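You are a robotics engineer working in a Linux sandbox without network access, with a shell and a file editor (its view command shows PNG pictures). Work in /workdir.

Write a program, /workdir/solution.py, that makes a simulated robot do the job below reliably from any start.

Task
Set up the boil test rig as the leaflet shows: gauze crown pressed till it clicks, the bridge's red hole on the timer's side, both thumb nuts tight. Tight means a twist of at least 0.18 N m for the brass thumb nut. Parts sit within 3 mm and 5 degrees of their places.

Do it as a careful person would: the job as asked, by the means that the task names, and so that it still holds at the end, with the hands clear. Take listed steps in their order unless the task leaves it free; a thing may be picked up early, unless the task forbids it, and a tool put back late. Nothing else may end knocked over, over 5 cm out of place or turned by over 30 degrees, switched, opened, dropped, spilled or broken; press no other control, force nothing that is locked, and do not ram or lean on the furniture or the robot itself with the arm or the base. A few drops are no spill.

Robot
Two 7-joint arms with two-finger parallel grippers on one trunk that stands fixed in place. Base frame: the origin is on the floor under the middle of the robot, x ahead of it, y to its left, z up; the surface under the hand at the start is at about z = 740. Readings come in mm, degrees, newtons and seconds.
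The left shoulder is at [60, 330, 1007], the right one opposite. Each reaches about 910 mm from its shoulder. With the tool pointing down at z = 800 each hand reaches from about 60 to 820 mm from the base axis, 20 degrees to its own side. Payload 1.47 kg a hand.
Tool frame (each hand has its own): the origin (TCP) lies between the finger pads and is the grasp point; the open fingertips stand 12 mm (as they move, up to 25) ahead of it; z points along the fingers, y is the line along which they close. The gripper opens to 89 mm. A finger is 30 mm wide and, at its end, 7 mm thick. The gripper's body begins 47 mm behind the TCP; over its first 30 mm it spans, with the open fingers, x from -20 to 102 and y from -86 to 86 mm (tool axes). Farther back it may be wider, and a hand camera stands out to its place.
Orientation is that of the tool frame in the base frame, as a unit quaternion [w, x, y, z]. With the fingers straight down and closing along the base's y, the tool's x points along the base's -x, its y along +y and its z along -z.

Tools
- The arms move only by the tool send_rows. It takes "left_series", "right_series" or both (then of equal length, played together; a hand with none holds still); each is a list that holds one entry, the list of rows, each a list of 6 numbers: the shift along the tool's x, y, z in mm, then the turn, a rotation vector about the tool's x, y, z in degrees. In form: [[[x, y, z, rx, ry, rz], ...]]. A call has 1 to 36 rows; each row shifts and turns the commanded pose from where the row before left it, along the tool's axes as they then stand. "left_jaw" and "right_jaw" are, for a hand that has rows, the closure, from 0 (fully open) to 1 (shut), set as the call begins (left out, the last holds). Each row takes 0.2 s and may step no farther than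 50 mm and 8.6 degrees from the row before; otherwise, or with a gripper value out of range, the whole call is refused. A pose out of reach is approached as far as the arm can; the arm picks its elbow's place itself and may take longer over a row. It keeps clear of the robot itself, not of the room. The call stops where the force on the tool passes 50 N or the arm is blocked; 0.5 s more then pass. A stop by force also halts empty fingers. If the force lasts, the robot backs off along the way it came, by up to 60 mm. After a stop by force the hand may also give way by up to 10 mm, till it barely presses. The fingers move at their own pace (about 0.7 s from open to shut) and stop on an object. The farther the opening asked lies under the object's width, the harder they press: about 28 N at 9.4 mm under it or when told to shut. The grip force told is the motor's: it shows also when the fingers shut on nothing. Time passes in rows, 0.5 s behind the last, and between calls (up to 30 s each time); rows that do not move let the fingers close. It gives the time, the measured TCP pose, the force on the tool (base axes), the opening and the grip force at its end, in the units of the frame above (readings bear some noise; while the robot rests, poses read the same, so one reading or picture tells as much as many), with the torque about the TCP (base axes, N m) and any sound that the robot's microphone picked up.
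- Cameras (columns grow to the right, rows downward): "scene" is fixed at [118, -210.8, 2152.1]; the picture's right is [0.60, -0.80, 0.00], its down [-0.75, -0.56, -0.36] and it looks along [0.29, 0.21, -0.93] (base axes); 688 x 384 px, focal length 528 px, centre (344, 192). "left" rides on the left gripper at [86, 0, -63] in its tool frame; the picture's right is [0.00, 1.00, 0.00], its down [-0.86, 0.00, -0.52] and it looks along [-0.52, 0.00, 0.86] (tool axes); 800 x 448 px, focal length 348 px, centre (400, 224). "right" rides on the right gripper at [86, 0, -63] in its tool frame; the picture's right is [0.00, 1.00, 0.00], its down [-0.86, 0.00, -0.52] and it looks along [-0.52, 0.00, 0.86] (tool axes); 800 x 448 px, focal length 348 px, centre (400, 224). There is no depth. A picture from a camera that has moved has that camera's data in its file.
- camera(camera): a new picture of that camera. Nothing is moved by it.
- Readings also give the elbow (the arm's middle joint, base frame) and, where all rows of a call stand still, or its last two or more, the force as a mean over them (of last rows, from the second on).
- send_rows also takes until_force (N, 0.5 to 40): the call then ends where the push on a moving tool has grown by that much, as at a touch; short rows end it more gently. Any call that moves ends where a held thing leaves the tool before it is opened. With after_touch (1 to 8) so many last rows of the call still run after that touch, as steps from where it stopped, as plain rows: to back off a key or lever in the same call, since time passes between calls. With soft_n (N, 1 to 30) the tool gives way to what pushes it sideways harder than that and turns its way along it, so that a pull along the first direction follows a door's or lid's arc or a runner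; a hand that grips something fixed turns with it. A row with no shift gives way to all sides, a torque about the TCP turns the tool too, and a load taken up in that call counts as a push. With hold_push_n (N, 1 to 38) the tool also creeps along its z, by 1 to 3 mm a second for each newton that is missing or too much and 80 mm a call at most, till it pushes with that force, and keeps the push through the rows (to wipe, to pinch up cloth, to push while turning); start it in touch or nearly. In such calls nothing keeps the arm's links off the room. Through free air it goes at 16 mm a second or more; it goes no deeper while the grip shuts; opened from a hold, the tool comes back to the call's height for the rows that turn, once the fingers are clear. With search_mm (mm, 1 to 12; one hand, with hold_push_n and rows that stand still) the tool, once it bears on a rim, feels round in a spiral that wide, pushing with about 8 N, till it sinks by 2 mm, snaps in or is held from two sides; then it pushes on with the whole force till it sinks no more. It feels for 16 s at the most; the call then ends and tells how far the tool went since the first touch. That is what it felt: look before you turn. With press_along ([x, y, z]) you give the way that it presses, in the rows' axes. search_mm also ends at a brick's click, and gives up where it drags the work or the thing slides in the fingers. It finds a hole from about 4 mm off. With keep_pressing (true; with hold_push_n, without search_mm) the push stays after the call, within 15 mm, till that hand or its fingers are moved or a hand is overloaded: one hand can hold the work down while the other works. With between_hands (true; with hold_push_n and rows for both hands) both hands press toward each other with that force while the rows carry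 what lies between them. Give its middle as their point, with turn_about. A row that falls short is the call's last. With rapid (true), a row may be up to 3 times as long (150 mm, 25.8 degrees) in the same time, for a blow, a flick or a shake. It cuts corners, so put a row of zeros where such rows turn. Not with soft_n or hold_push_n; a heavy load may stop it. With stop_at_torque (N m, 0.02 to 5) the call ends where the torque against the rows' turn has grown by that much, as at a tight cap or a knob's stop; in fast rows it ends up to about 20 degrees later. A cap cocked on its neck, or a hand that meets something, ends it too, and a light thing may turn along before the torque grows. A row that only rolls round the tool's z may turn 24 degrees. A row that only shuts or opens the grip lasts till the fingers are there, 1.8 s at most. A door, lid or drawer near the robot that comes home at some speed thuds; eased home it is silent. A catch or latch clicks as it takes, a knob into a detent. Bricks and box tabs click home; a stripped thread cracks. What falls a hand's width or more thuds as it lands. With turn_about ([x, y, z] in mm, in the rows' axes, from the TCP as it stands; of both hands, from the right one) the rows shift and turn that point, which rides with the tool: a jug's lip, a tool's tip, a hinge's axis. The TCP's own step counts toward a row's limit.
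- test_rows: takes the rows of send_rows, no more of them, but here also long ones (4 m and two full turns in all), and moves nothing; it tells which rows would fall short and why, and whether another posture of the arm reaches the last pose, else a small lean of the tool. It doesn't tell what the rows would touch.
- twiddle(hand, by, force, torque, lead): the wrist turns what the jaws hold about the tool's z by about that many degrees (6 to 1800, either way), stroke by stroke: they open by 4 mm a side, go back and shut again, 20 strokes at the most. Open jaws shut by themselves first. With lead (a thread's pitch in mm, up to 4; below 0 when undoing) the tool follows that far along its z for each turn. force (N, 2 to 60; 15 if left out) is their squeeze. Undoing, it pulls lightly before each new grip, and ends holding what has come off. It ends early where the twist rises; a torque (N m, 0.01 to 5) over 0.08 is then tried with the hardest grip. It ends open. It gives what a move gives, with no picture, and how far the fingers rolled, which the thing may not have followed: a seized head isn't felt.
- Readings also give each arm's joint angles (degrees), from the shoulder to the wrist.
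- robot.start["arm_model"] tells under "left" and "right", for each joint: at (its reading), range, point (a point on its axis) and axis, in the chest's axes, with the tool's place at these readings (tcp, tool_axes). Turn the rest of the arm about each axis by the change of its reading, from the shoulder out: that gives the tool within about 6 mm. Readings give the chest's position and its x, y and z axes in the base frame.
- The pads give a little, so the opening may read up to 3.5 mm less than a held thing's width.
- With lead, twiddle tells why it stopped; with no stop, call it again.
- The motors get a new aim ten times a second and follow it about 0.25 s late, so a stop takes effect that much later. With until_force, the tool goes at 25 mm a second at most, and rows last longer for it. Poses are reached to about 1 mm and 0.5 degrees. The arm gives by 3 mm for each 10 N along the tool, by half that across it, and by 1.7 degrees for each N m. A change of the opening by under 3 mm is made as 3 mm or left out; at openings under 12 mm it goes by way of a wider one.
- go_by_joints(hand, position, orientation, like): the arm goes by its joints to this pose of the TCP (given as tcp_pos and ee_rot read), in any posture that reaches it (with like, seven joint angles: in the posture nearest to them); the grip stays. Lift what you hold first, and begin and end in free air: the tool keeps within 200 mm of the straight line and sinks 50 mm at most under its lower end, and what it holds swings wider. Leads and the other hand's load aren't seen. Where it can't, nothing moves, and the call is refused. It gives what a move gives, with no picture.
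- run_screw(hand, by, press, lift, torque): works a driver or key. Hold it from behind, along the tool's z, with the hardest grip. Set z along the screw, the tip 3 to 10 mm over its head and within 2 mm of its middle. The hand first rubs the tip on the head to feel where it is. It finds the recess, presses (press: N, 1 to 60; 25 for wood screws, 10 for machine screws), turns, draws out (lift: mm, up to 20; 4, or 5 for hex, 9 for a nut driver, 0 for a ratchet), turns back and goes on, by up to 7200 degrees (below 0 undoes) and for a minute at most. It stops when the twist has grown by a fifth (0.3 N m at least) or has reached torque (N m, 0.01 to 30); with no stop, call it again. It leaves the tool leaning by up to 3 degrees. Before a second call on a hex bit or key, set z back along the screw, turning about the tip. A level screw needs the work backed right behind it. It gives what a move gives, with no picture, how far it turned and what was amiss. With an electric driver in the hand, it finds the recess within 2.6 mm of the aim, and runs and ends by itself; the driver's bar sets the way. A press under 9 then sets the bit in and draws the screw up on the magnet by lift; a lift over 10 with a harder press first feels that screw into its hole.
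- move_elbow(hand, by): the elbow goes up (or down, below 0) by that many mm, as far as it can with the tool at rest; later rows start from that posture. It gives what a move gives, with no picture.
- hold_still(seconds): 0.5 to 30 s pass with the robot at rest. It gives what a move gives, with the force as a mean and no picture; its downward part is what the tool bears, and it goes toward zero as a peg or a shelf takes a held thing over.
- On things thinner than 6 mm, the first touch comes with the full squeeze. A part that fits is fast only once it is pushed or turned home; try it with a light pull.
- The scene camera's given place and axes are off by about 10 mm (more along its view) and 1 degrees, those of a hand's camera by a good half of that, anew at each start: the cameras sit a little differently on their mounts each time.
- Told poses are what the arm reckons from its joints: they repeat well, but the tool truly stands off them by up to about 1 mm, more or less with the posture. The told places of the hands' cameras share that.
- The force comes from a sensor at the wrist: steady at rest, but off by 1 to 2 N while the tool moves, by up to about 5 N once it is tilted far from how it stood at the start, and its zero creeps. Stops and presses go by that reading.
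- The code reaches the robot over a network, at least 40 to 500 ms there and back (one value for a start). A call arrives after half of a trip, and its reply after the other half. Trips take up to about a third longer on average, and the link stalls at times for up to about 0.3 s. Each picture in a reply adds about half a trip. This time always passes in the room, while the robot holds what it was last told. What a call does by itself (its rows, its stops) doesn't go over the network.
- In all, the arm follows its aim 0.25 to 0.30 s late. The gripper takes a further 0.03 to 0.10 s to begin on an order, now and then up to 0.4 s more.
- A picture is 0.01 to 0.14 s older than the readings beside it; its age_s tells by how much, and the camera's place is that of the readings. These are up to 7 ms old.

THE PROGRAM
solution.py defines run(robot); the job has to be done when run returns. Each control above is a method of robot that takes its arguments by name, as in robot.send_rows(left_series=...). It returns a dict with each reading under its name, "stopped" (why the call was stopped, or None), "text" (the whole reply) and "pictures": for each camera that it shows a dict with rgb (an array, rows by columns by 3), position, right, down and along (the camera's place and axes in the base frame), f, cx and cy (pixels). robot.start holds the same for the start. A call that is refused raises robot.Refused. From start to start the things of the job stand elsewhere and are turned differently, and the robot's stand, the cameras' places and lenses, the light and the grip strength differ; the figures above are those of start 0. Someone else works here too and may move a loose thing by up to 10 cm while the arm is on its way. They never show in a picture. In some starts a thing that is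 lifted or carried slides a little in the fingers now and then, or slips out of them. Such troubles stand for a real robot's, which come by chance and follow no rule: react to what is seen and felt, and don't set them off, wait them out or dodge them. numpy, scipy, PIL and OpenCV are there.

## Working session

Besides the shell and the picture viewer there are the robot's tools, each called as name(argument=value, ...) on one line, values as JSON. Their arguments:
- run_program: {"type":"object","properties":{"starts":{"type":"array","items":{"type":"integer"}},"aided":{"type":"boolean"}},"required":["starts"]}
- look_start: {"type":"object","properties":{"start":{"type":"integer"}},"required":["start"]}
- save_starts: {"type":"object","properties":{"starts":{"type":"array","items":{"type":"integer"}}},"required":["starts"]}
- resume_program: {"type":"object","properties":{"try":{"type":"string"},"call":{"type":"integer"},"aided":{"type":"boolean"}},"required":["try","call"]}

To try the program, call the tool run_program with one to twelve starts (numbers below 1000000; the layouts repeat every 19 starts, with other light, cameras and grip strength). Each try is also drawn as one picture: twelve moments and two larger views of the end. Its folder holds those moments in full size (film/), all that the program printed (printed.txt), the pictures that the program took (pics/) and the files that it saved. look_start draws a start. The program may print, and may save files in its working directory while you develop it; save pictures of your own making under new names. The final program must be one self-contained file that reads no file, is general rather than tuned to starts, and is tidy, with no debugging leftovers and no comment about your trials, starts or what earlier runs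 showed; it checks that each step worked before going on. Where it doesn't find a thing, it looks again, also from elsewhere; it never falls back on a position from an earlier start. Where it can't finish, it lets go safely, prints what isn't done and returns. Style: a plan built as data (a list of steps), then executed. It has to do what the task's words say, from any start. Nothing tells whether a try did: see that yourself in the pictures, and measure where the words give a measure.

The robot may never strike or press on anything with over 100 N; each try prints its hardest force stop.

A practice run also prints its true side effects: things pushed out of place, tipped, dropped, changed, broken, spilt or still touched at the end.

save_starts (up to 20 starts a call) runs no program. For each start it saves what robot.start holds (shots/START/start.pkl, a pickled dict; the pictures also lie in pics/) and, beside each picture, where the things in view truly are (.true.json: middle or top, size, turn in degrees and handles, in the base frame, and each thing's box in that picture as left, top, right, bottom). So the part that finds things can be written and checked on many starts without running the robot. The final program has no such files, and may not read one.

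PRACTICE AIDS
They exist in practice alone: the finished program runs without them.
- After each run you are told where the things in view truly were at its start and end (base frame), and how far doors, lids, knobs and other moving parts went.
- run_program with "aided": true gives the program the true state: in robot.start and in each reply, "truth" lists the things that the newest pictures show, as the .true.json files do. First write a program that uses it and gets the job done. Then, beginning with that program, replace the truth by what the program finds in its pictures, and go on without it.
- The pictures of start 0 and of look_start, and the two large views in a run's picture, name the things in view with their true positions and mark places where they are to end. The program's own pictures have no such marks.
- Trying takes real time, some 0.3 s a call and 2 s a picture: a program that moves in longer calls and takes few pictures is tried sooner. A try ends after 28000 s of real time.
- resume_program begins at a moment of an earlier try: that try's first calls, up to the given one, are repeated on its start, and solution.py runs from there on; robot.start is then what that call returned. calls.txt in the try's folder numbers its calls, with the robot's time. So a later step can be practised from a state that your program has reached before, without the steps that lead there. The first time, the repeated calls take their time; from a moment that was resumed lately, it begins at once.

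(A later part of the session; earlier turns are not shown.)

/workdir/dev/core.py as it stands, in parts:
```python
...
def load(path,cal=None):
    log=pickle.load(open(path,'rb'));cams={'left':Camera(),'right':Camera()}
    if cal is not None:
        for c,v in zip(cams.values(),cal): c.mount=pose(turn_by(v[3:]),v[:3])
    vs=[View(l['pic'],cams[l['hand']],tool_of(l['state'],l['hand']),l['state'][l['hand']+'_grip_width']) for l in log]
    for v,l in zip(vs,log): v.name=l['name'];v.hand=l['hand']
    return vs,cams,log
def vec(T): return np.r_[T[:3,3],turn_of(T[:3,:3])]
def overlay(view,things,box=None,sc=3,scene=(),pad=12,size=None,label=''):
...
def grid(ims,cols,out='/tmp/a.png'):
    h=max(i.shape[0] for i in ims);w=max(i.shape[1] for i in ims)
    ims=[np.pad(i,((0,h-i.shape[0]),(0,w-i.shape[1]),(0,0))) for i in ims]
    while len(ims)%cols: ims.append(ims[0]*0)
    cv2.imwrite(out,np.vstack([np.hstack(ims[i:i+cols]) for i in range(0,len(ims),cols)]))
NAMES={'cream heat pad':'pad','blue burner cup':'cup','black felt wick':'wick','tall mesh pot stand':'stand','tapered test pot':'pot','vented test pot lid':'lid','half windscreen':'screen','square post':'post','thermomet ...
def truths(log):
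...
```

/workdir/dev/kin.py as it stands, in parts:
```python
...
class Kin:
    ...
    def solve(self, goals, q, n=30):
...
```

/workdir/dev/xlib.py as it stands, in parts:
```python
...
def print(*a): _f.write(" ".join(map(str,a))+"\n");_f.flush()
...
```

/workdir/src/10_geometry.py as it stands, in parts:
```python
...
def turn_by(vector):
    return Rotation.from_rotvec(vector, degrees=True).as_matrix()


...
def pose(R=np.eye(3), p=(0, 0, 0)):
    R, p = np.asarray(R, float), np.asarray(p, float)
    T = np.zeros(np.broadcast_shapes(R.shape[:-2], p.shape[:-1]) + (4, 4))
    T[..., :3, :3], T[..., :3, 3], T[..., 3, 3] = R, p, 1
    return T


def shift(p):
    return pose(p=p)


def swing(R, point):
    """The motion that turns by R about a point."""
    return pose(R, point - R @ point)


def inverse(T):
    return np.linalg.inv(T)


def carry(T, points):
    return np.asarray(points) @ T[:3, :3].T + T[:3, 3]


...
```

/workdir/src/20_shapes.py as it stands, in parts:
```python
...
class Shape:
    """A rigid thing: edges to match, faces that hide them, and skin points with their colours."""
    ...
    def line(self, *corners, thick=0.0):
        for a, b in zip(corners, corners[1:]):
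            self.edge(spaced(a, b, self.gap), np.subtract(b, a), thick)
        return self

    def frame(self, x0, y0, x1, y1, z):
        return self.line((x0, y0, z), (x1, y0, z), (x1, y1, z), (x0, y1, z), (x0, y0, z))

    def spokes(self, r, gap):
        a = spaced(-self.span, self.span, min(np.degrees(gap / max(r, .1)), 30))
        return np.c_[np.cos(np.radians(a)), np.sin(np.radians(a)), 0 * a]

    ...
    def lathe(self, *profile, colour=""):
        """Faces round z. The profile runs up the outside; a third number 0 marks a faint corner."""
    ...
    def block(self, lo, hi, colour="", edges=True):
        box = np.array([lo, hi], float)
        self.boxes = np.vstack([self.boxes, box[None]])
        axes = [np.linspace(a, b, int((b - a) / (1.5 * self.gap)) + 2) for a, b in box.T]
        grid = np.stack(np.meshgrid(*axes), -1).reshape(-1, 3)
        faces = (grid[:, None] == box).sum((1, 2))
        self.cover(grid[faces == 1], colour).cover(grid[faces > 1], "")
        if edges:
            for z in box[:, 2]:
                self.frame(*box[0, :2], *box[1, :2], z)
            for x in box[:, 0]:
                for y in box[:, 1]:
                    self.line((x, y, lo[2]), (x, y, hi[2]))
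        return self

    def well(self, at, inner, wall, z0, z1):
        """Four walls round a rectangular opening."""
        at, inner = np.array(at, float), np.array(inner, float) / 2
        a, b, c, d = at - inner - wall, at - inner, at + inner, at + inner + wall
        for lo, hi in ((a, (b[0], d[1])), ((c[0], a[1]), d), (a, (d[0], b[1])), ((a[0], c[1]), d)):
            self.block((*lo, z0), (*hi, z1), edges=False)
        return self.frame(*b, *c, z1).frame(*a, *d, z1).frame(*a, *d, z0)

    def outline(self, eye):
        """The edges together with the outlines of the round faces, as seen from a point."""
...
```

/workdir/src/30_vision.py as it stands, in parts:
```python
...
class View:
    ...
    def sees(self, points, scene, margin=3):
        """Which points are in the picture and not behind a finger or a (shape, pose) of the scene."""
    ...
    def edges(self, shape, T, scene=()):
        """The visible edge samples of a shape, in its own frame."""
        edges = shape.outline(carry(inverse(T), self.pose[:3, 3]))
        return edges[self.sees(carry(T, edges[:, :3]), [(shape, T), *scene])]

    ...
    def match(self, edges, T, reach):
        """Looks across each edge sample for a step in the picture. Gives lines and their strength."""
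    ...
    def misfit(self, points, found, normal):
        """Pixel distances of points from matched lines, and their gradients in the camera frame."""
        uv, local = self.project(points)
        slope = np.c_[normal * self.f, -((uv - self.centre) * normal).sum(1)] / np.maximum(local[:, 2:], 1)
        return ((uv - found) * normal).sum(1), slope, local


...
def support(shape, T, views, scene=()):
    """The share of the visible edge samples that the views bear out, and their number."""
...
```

View /tmp/a.png

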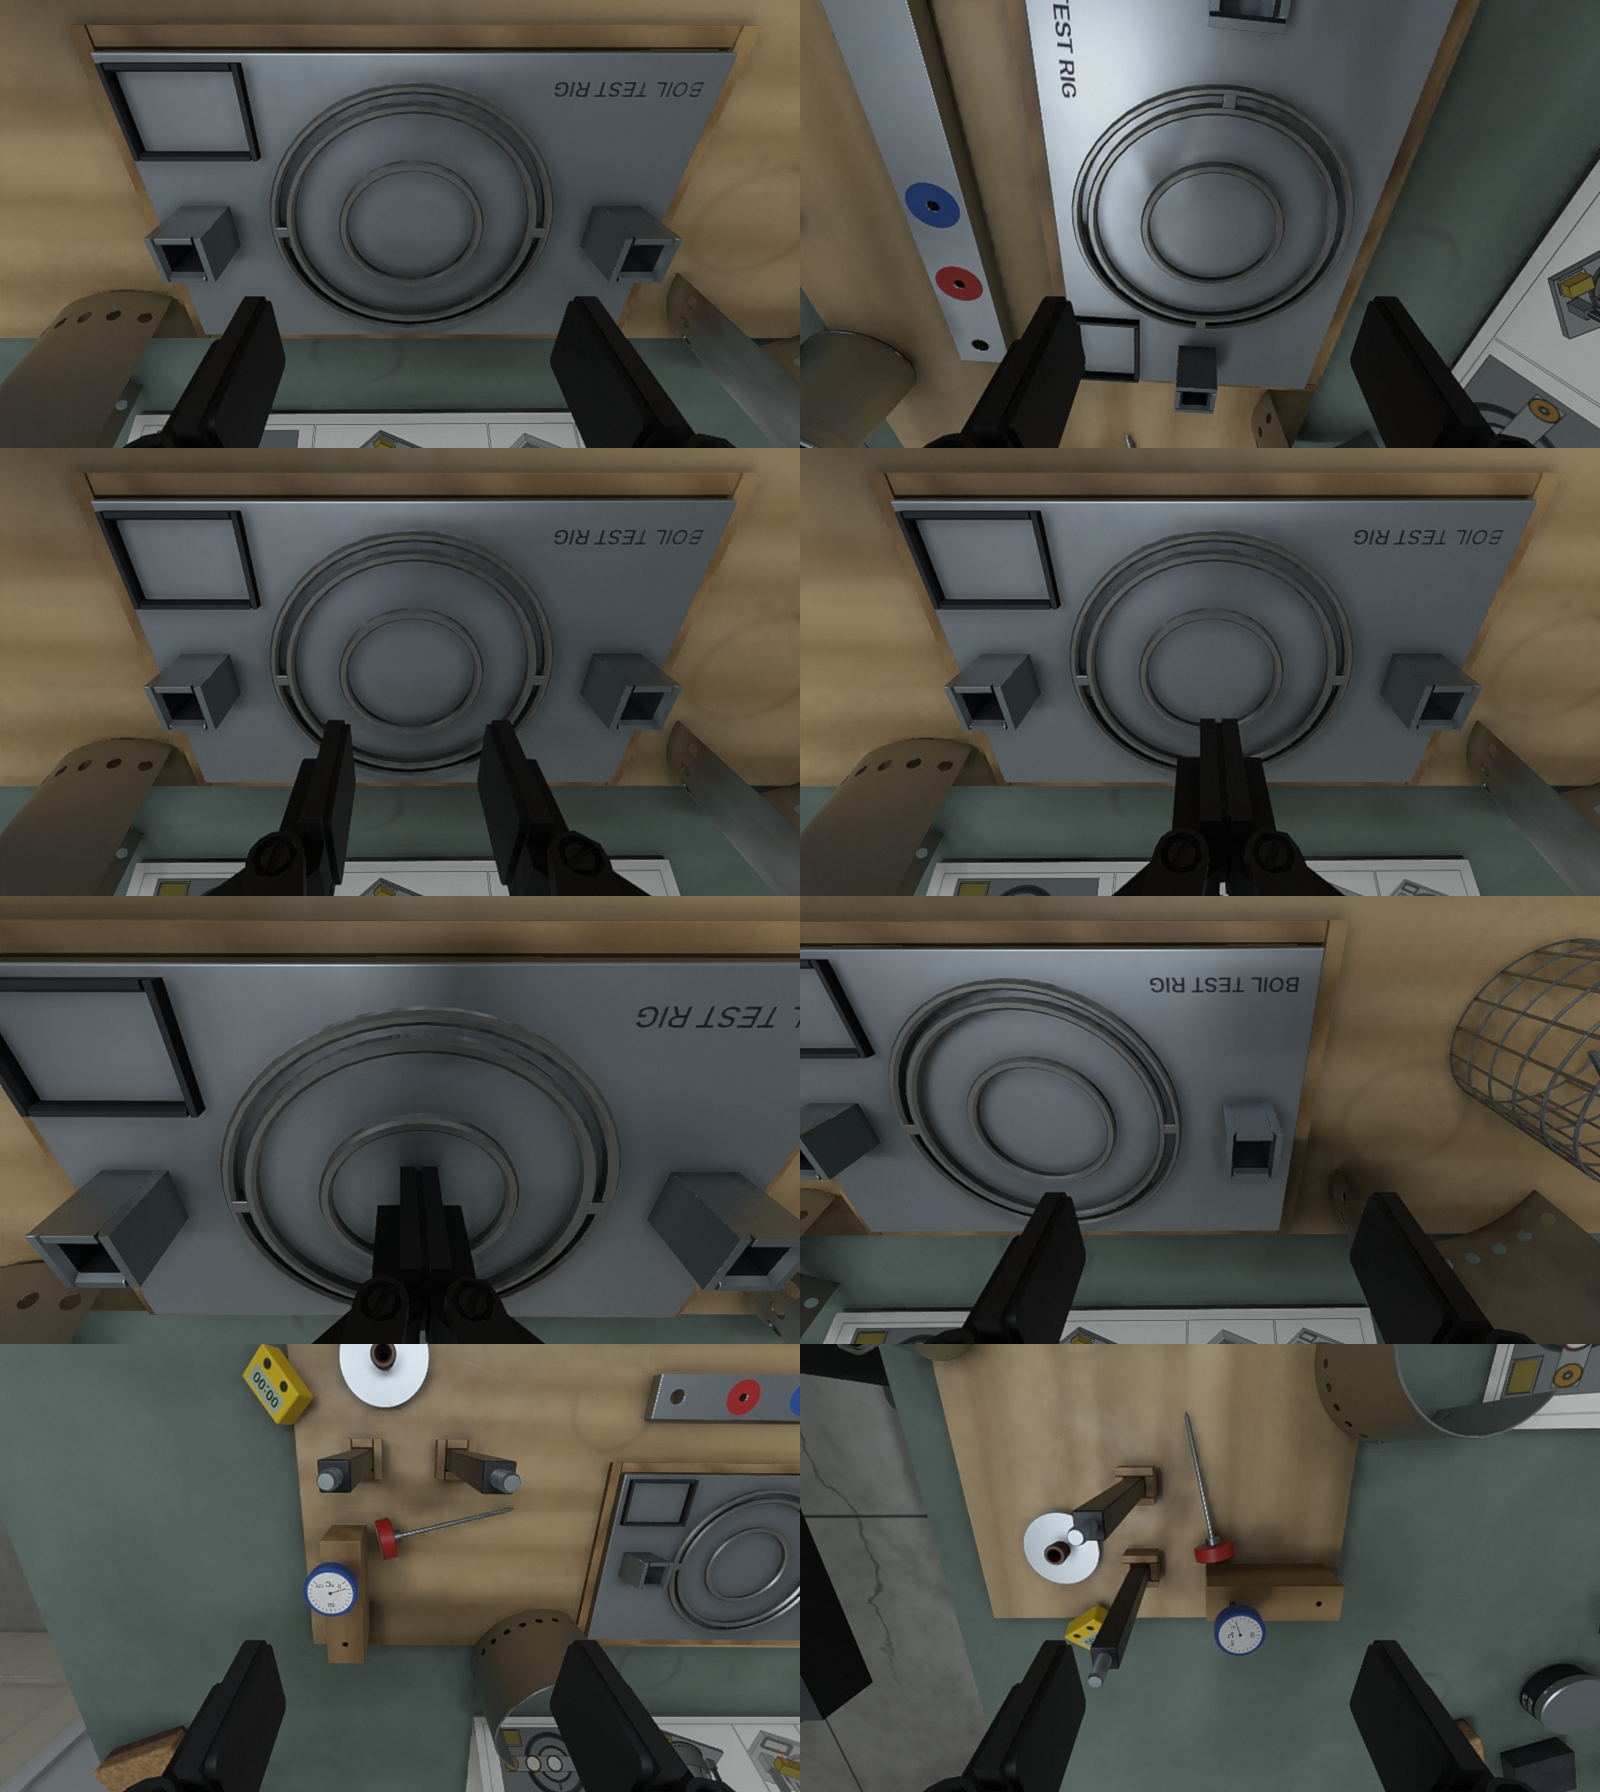

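```bash
cd /workdir && cat >> dev/core.py <<'E'
def refine_dims(builder,p,groups,reaches=(2,1.5,1.5,1.2,1.2),sigma=1.,slack=(5,5)):
    """groups: list of [T, views, scene]; joint fit of dims and poses"""
    keys=list(p);x=np.array([p[k] for k in keys],float);x0=x.copy();n=len(x)
    for reach in reaches:
        sh=builder(**dict(zip(keys,x)));alt=[]
        for i in range(n):
            for d in (.003,-.003):
                a=builder(**dict(zip(keys,x+d*np.eye(n)[i])))
                if a.edges.shape==sh.edges.shape and a.walls.shape==sh.walls.shape: alt.append((a,d));break
        Hs=np.eye(n)/sigma**2;gs=(x-x0)/sigma**2;back=[];sup=[]
        for g in groups:
            T,views,scene=g;H=np.zeros((n+6,n+6));b=np.zeros(n+6);H[n:,n:]=np.diag(1/np.repeat(slack,6//len(slack)).astype(float)**2)
            for v in views:
                eye=carry(inverse(T),v.pose[:3,3]);E=sh.outline(eye);m=v.sees(carry(T,E[:,:3]),[(sh,T),*scene])
                if not m.any():continue
                found,normal,st,off=v.match(E[m],T,reach);P=carry(T,E[m,:3]);err,sl,_=v.misfit(P,found,normal);sl=sl@v.pose[:3,:3].T
                J=[]
                for a,d in alt:
                    A=a.outline(eye);J.append((((A[m,:3]-E[m,:3])@T[:3,:3].T)*sl).sum(1)/d if A.shape==E.shape else 0*err)
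                J=np.c_[np.array(J).T,sl,np.radians(np.cross(P-T[:3,3],sl))];w=st/(1+(err/(.5*reach))**2)**2
                H+=J.T@(J*w[:,None]);b+=J.T@(w*err);sup.append(st*np.exp(-(off/.9)**2))
            Di=np.linalg.inv(H[n:,n:]);Hs+=H[:n,:n]-H[:n,n:]@Di@H[n:,:n];gs+=b[:n]-H[:n,n:]@Di@b[n:];back.append((Di,H[n:,:n],b[n:]))
        dx=-1.4*np.linalg.solve(Hs,gs);x+=dx
        for g,(Di,B,b) in zip(groups,back):
            s=-Di@(b+B@dx);g[0]=shift(s[:3])@swing(turn_by(s[3:]),g[0][:3,3])@g[0]
    print('support %.3f'%np.concatenate(sup).mean(),{k:round(float(v),2) for k,v in zip(keys,x)})
    return dict(zip(keys,x))
def rig_of(log):
    posts=[t['centre'] for l in log for t in l['truth'] or [] if t['name']=='square post'][:2]
    return shift([posts[0][0]+85,max(p[1] for p in posts)+255,762])
E
cat > /tmp/v.py <<'E'
exec(open('dev/core.py').read())
def build(w,l,a0,a1,ah,b0,b1,c0,c1,bh,sy,si,sw,sh,fx,fy,fw,fl,ft,fh):
    s = Shape(gap=3).block((-w, -l, -10), (w, l, 0), "grey", edges=False).frame(-w, -l, w, l, 0)
    for r0, r1, h in ((a0, a1, ah), (b0, b1, bh), (c0, c1, bh)):
        s.lathe((r1, 0), (r1, h), (r0, h), (r0, 0))
    for y in (sy, -sy): s.well((0, y), (si, si), sw, 0, sh)
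    return s.well((fx,fy), (fw, fl), ft, 0, fh)
p=dict(w=75,l=120,a0=30,a1=33.5,ah=3.5,b0=55.5,b1=58.5,c0=62.5,c1=65.5,bh=5.5,sy=95,si=15.5,sw=3,sh=26,fx=-53,fy=-92,fw=32,fl=46,ft=3,fh=4)
groups=[]
for s in (9,13,8):
    vs,cams,log=load(f'runs/009_start{s}/log.pkl',np.load(f'dev/cal_s{s}.npy'));C=rig_of(log)
    for v in vs:
        if v.name in('low','touch','socket'):
            sh=build(**p);best=max((fit(sh,shift(d)@C,[v],reaches=(4,2,1.5),slack=(2,.3)) for d in([0,0,0],[1.5,0,0],[-1.5,0,0],[0,1.5,0],[0,-1.5,0])),key=lambda T:support(sh,T,[v]))
            groups.append([best,[v],()])
for k in range(3): p=refine_dims(build,p,groups,slack=(2,.3),sigma=.3)
sh=build(**p)
print(np.array([[*(vec(g[0])+[25,25,0,0,0,0])%[50,50,1e4,1e4,1e4,1e4]-[25,25,762,0,0,0]][:3] for g in groups]).T.round(1))
grid([overlay(groups[i][1][0],[(sh,groups[i][0])],(80,30,760,360),2.3) for i in (21,24)],1)
E
time python3 /tmp/v.py
```

```text
support 0.475 {'w': 74.97, 'l': 120.14, 'a0': 30.14, 'a1': 33.65, 'ah': 3.27, 'b0': 55.39, 'b1': 58.23, 'c0': 62.6, 'c1': 65.17, 'bh': 5.71, 'sy': 95.15, 'si': 15.24, 'sw': 3.26, 'sh': 25.75, 'fx': -53.08, 'fy': -91.67, 'fw': 32.07, 'fl': 46.7, 'ft': 2.78, 'fh': 3.97}
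support 0.495 {'w': 74.96, 'l': 120.16, 'a0': 30.18, 'a1': 33.64, 'ah': 3.29, 'b0': 55.37, 'b1': 58.05, 'c0': 62.59, 'c1': 65.06, 'bh': 5.91, 'sy': 95.38, 'si': 14.98, 'sw': 3.6, 'sh': 25.61, 'fx': -53.12, 'fy': -91.46, 'fw': 32.05, 'fl': 47.04, 'ft': 2.73, 'fh': 4.2}
support 0.501 {'w': 74.97, 'l': 120.21, 'a0': 30.19, 'a1': 33.63, 'ah': 3.34, 'b0': 55.37, 'b1': 57.89, 'c0': 62.59, 'c1': 65.03, 'bh': 6.02, 'sy': 95.53, 'si': 14.74, 'sw': 3.78, 'sh': 25.68, 'fx': -53.18, 'fy': -91.24, 'fw': 32.05, 'fl': 47.06, 'ft': 2.67, 'fh': 4.53}
[[13.2 13.5 13.3 13.2 12.9 14.3 13.3 14.6 13.  13.  14.4 13.9 14.  14.9 15.2 14.7 14.4 14.6 14.1 14.4 16.7 16.4 16.7 16.8 16.9 17.  17.2 16.9 16.7 16.6 15.7 15.6 15.7
  15.8 15.8 16.  15.9 15.8 15.9 15.7 14.8 13.4 14.6 15.2 14.7 14.8 14.9 14.5 14.7 14.9 14.6 14.9 14.9 15.3 15.3 15.3 15.2 15.3 15.5 14.9]
 [-0.1 -0.2 -0.5 -0.4 -0.2 -0.2 -0.3 -1.2 -0.2  0.1 -0.1  0.1  0.7  0.4  0.   0.5 -0.  -0.1  0.9  0.6 -0.2 -0.7 -1.  -0.5 -0.6 -0.6 -0.8 -0.7 -0.2 -0.  -0.2 -0.   0.3
  -0.  -0.  -0.1 -0.2 -0.6  0.4  1.  -0.5 -0.1 -1.4 -1.3 -1.5 -1.1 -1.4 -1.5 -1.3 -1.3 -1.   0.5  0.2 -0.5 -0.3 -0.2 -1.1 -0.9  0.2  0.6]
 [-0.1 -0.7  0.8  0.8  0.3  0.5 -0.8 -0.8  1.   0.9 -0.7 -0.7 -0.8 -0.8 -0.7 -0.4 -0.6 -0.4  0.1 -0.8 -0.7 -1.  -0.6 -0.7 -0.2 -0.2 -0.4 -0.2 -0.5 -0.2 -0.1 -0.1 -0.
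   0.1  0.5  0.4  0.2  0.4  0.3  0.2 -1.2 -0.  -1.3 -1.3 -0.2 -1.  -0.6 -0.8 -0.8 -0.8 -0.6  0.7 -1.2 -0.9 -0.4 -0.6 -0.7 -0.4 -0.9 -1.5]]
real	0m27.927s
user	0m27.671s
sys	0m0.448s
```

View /tmp/a.png

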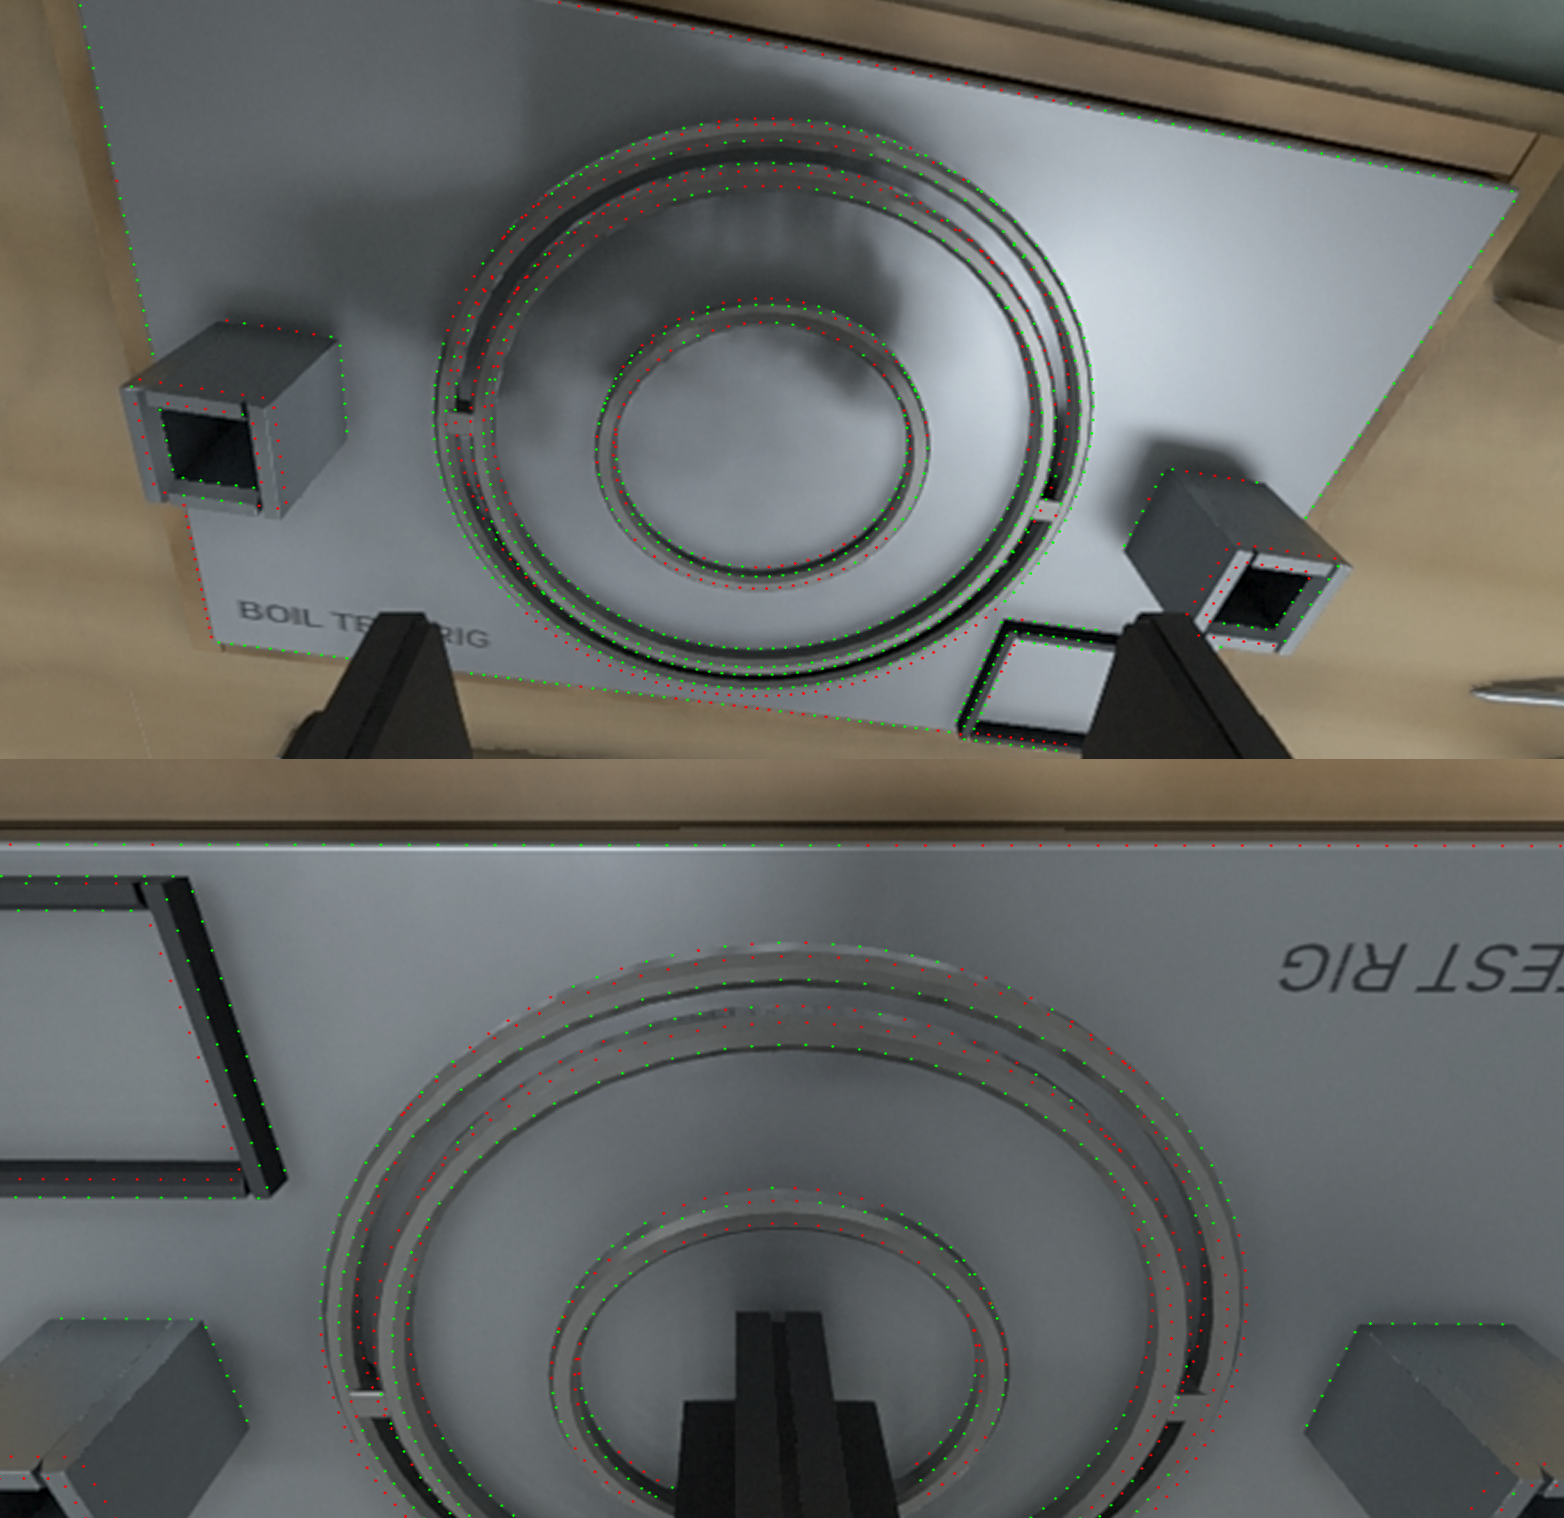

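```bash
cd /workdir && python3 - <<'E'
s=open('src/20_shapes.py').read()
s=s.replace("""        return self.frame(*b, *c, z1).frame(*a, *d, z1).frame(*a, *d, z0)
""","""        return self.cage((*b, z0), (*c, z1)).cage((*a, z0), (*d, z1))
""")
s=s.replace("""        if edges:
            for z in box[:, 2]:
                self.frame(*box[0, :2], *box[1, :2], z)
            for x in box[:, 0]:
                for y in box[:, 1]:
                    self.line((x, y, lo[2]), (x, y, hi[2]))
        return self
""","""        return self.cage(lo, hi) if edges else self
""")
s=s.replace("""    def spokes(self""","""    def cage(self, lo, hi):
        for x in (lo[0], hi[0]):
            for y in (lo[1], hi[1]):
                self.line((x, y, lo[2]), (x, y, hi[2]))
        return self.frame(*lo[:2], *hi[:2], lo[2]).frame(*lo[:2], *hi[:2], hi[2])

    def spokes(self""")
open('src/20_shapes.py','w').write(s)
E
sed -i 's/^p=dict.*/p=dict(w=75,l=120,a0=30.1,a1=33.6,ah=3.5,b0=55.3,b1=57.8,c0=62.5,c1=65,bh=6,sy=95,si=15.3,sw=3.5,sh=30,fx=-53,fy=-91,fw=32,fl=46.5,ft=2.5,fh=5)/; s/^print(np.array.*//; s/for i in (21,24)/for i in (21,27)/' /tmp/v.py; python3 /tmp/v.py
```

```text
support 0.516 {'w': 74.95, 'l': 120.12, 'a0': 30.14, 'a1': 33.6, 'ah': 3.4, 'b0': 55.32, 'b1': 57.55, 'c0': 62.51, 'c1': 64.97, 'bh': 6.12, 'sy': 95.37, 'si': 14.95, 'sw': 3.68, 'sh': 29.88, 'fx': -53.22, 'fy': -90.64, 'fw': 31.91, 'fl': 46.41, 'ft': 2.63, 'fh': 4.85}
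support 0.536 {'w': 74.97, 'l': 120.19, 'a0': 30.18, 'a1': 33.61, 'ah': 3.37, 'b0': 55.34, 'b1': 57.33, 'c0': 62.55, 'c1': 64.99, 'bh': 6.19, 'sy': 95.47, 'si': 14.47, 'sw': 3.93, 'sh': 29.9, 'fx': -53.27, 'fy': -90.6, 'fw': 31.93, 'fl': 46.2, 'ft': 2.64, 'fh': 4.84}
support 0.538 {'w': 74.98, 'l': 120.24, 'a0': 30.2, 'a1': 33.62, 'ah': 3.35, 'b0': 55.37, 'b1': 57.34, 'c0': 62.58, 'c1': 65.01, 'bh': 6.18, 'sy': 95.51, 'si': 14.39, 'sw': 3.98, 'sh': 29.89, 'fx': -53.29, 'fy': -90.53, 'fw': 31.89, 'fl': 45.96, 'ft': 2.67, 'fh': 4.86}
```

View /tmp/a.png

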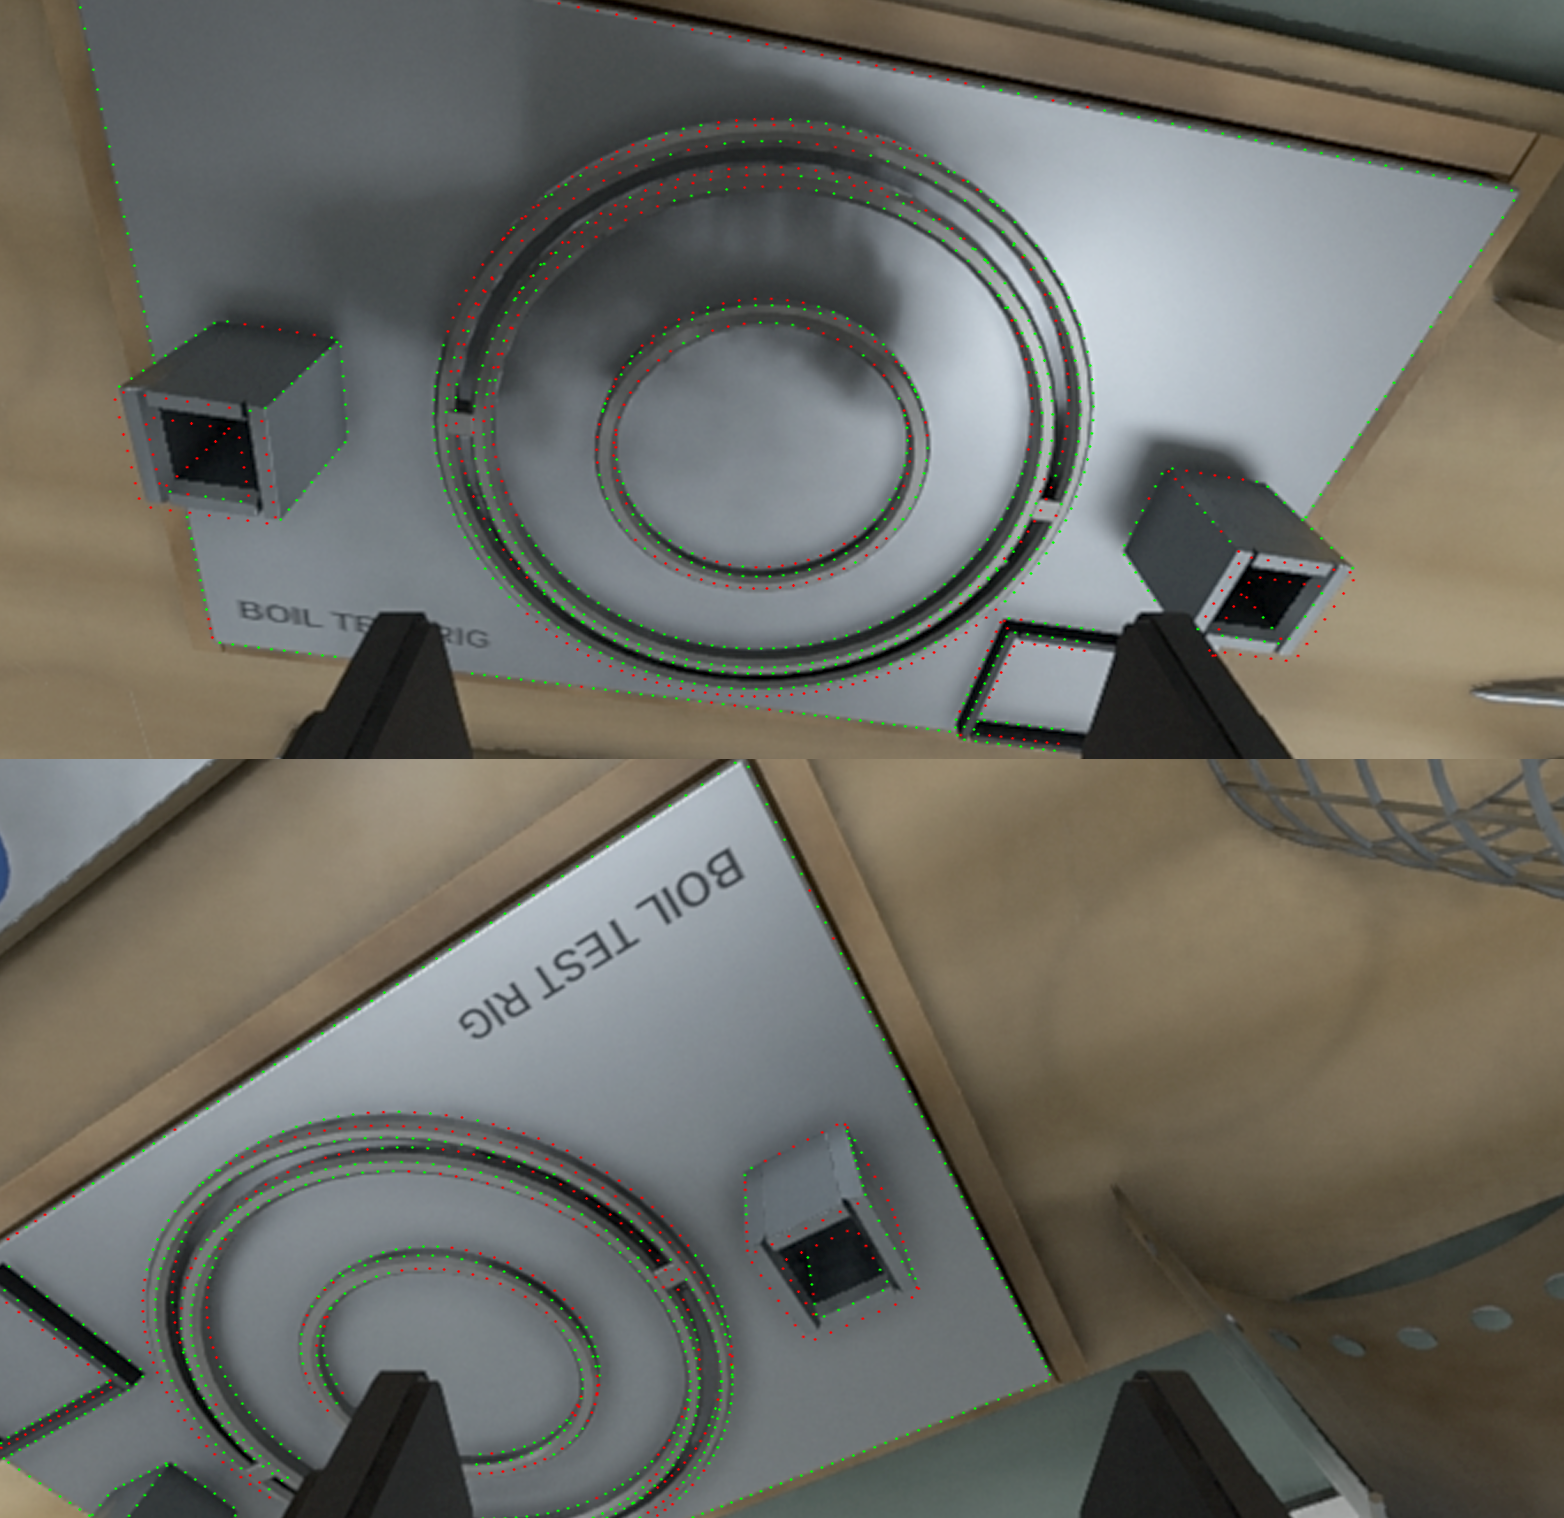

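```bash
cd /workdir && python3 - <<'E'
s=open('/tmp/v.py').read()
s=s.replace("sy,si,sw,sh,","si,so,sh,th,").replace("    for y in (sy, -sy): s.well((0, y), (si, si), sw, 0, sh)\n","    for y in (95, -95): s.block((-so,y-so,0),(so,y+so,th-.1),edges=False).cage((-so,y-so,0),(so,y+so,sh)).frame(-si,y-si,si,y+si,th)\n")
s=s.replace("sy=95,si=15.3,sw=3.5,sh=30","si=7.6,so=11,sh=28.7,th=26").replace("for i in (21,27)","for i in (21,)").replace('b1=57.8','b1=57.4').replace('fy=-91','fy=-90.5')
open('/tmp/v.py','w').write(s)
E
python3 /tmp/v.py; python3 - <<'E'
import pickle
for f in ('003_start0','004_start2','005_start2'):
    log=pickle.load(open(f'/workdir/runs/{f}/log.pkl','rb'));print(f,[(i,l['name'],l['hand'][0]) for i,l in enumerate(log)])
E
```

```text
support 0.556 {'w': 74.63, 'l': 119.63, 'a0': 30.03, 'a1': 33.45, 'ah': 3.4, 'b0': 55.08, 'b1': 57.03, 'c0': 62.24, 'c1': 64.69, 'bh': 6.2, 'si': 7.25, 'so': 11.14, 'sh': 28.06, 'th': 25.7, 'fx': -53.01, 'fy': -90.03, 'fw': 31.83, 'fl': 45.96, 'ft': 2.59, 'fh': 4.94}
support 0.561 {'w': 74.6, 'l': 119.6, 'a0': 30.03, 'a1': 33.44, 'ah': 3.35, 'b0': 55.07, 'b1': 57.02, 'c0': 62.24, 'c1': 64.66, 'bh': 6.16, 'si': 7.07, 'so': 11.15, 'sh': 27.97, 'th': 25.82, 'fx': -53.0, 'fy': -90.03, 'fw': 31.74, 'fl': 45.75, 'ft': 2.65, 'fh': 4.87}
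support 0.563 {'w': 74.58, 'l': 119.58, 'a0': 30.04, 'a1': 33.44, 'ah': 3.33, 'b0': 55.07, 'b1': 57.02, 'c0': 62.24, 'c1': 64.65, 'bh': 6.15, 'si': 6.95, 'so': 11.15, 'sh': 27.95, 'th': 25.92, 'fx': -53.0, 'fy': -90.02, 'fw': 31.7, 'fl': 45.66, 'ft': 2.68, 'fh': 4.83}
003_start0 [(0, 'plate', 'r'), (1, 'plate', 'r'), (2, 'plate', 'r'), (3, 'plate', 'r'), (4, 'plate', 'r'), (5, 'plate', 'r'), (6, 'plate', 'r'), (7, 'plate', 'r'), (8, 'plate', 'r'), (9, 'plate', 'r'), (10, 'pot', 'r'), (11, 'pot', 'r'), (12, 'lid', 'r'), (13, 'lid', 'r'), (14, 'timer', 'r'), (15, 'timer', 'r'), (16, 'posts', 'r'), (17, 'posts', 'r'), (18, 'therm', 'r'), (19, 'therm', 'r'), (20, 'plate', 'l'), (21, 'plate', 'l'), (22, 'plate', 'l'), (23, 'plate', 'l'), (24, 'plate', 'l'), (25, 'plate', 'l'), (26, 'plate', 'l'), (27, 'plate', 'l'), (28, 'plate', 'l'), (29, 'nut', 'l'), (30, 'nut', 'l'), (31, 'cup', 'l'), (32, 'cup', 'l'), (33, 'pad', 'l'), (34, 'pad', 'l'), (35, 'wick', 'l'), (36, 'wick', 'l'), (37, 'crown', 'l'), (38, 'crown', 'l'), (39, 'stand', 'l'), (40, 'stand', 'l')]
004_start2 [(0, 'grip0.0', 'r'), (1, 'grip0.5', 'r'), (2, 'grip1.0', 'r'), (3, 'gripside', 'r'), (4, 'pad in', 'l'), (5, 'pad up', 'l'), (6, 'pad', 'r'), (7, 'pad', 'r'), (8, 'cup in', 'l'), (9, 'cup up', 'l'), (10, 'cup', 'r'), (11, 'cup', 'r'), (12, 'crown in', 'l'), (13, 'crown up', 'l'), (14, 'crown', 'r'), (15, 'crown', 'r'), (16, 'stand in', 'l'), (17, 'stand up', 'l'), (18, 'stand', 'r'), (19, 'stand', 'r'), (20, 'lid in', 'r'), (21, 'lid up', 'r'), (22, 'lid', 'l'), (23, 'lid', 'l'), (24, 'pot in', 'r'), (25, 'pot up', 'r'), (26, 'pot', 'l'), (27, 'pot', 'l'), (28, 'therm in', 'r'), (29, 'therm up', 'r'), (30, 'therm', 'l'), (31, 'therm', 'l'), (32, 'post in', 'r'), (33, 'post up', 'r'), (34, 'post', 'l'), (35, 'post',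 'l')]
005_start2 [(0, 'grip0.0', 'r'), (1, 'grip0.5', 'r'), (2, 'grip1.0', 'r'), (3, 'gripside', 'r'), (4, 'cup', 'r'), (5, 'cup', 'r'), (6, 'crown', 'r'), (7, 'crown', 'r'), (8, 'stand', 'r'), (9, 'stand', 'r'), (10, 'lid', 'l'), (11, 'lid', 'l'), (12, 'pot', 'l'), (13, 'pot', 'l'), (14, 'therm', 'l'), (15, 'therm', 'l'), (16, 'post', 'l'), (17, 'post', 'l')]
```

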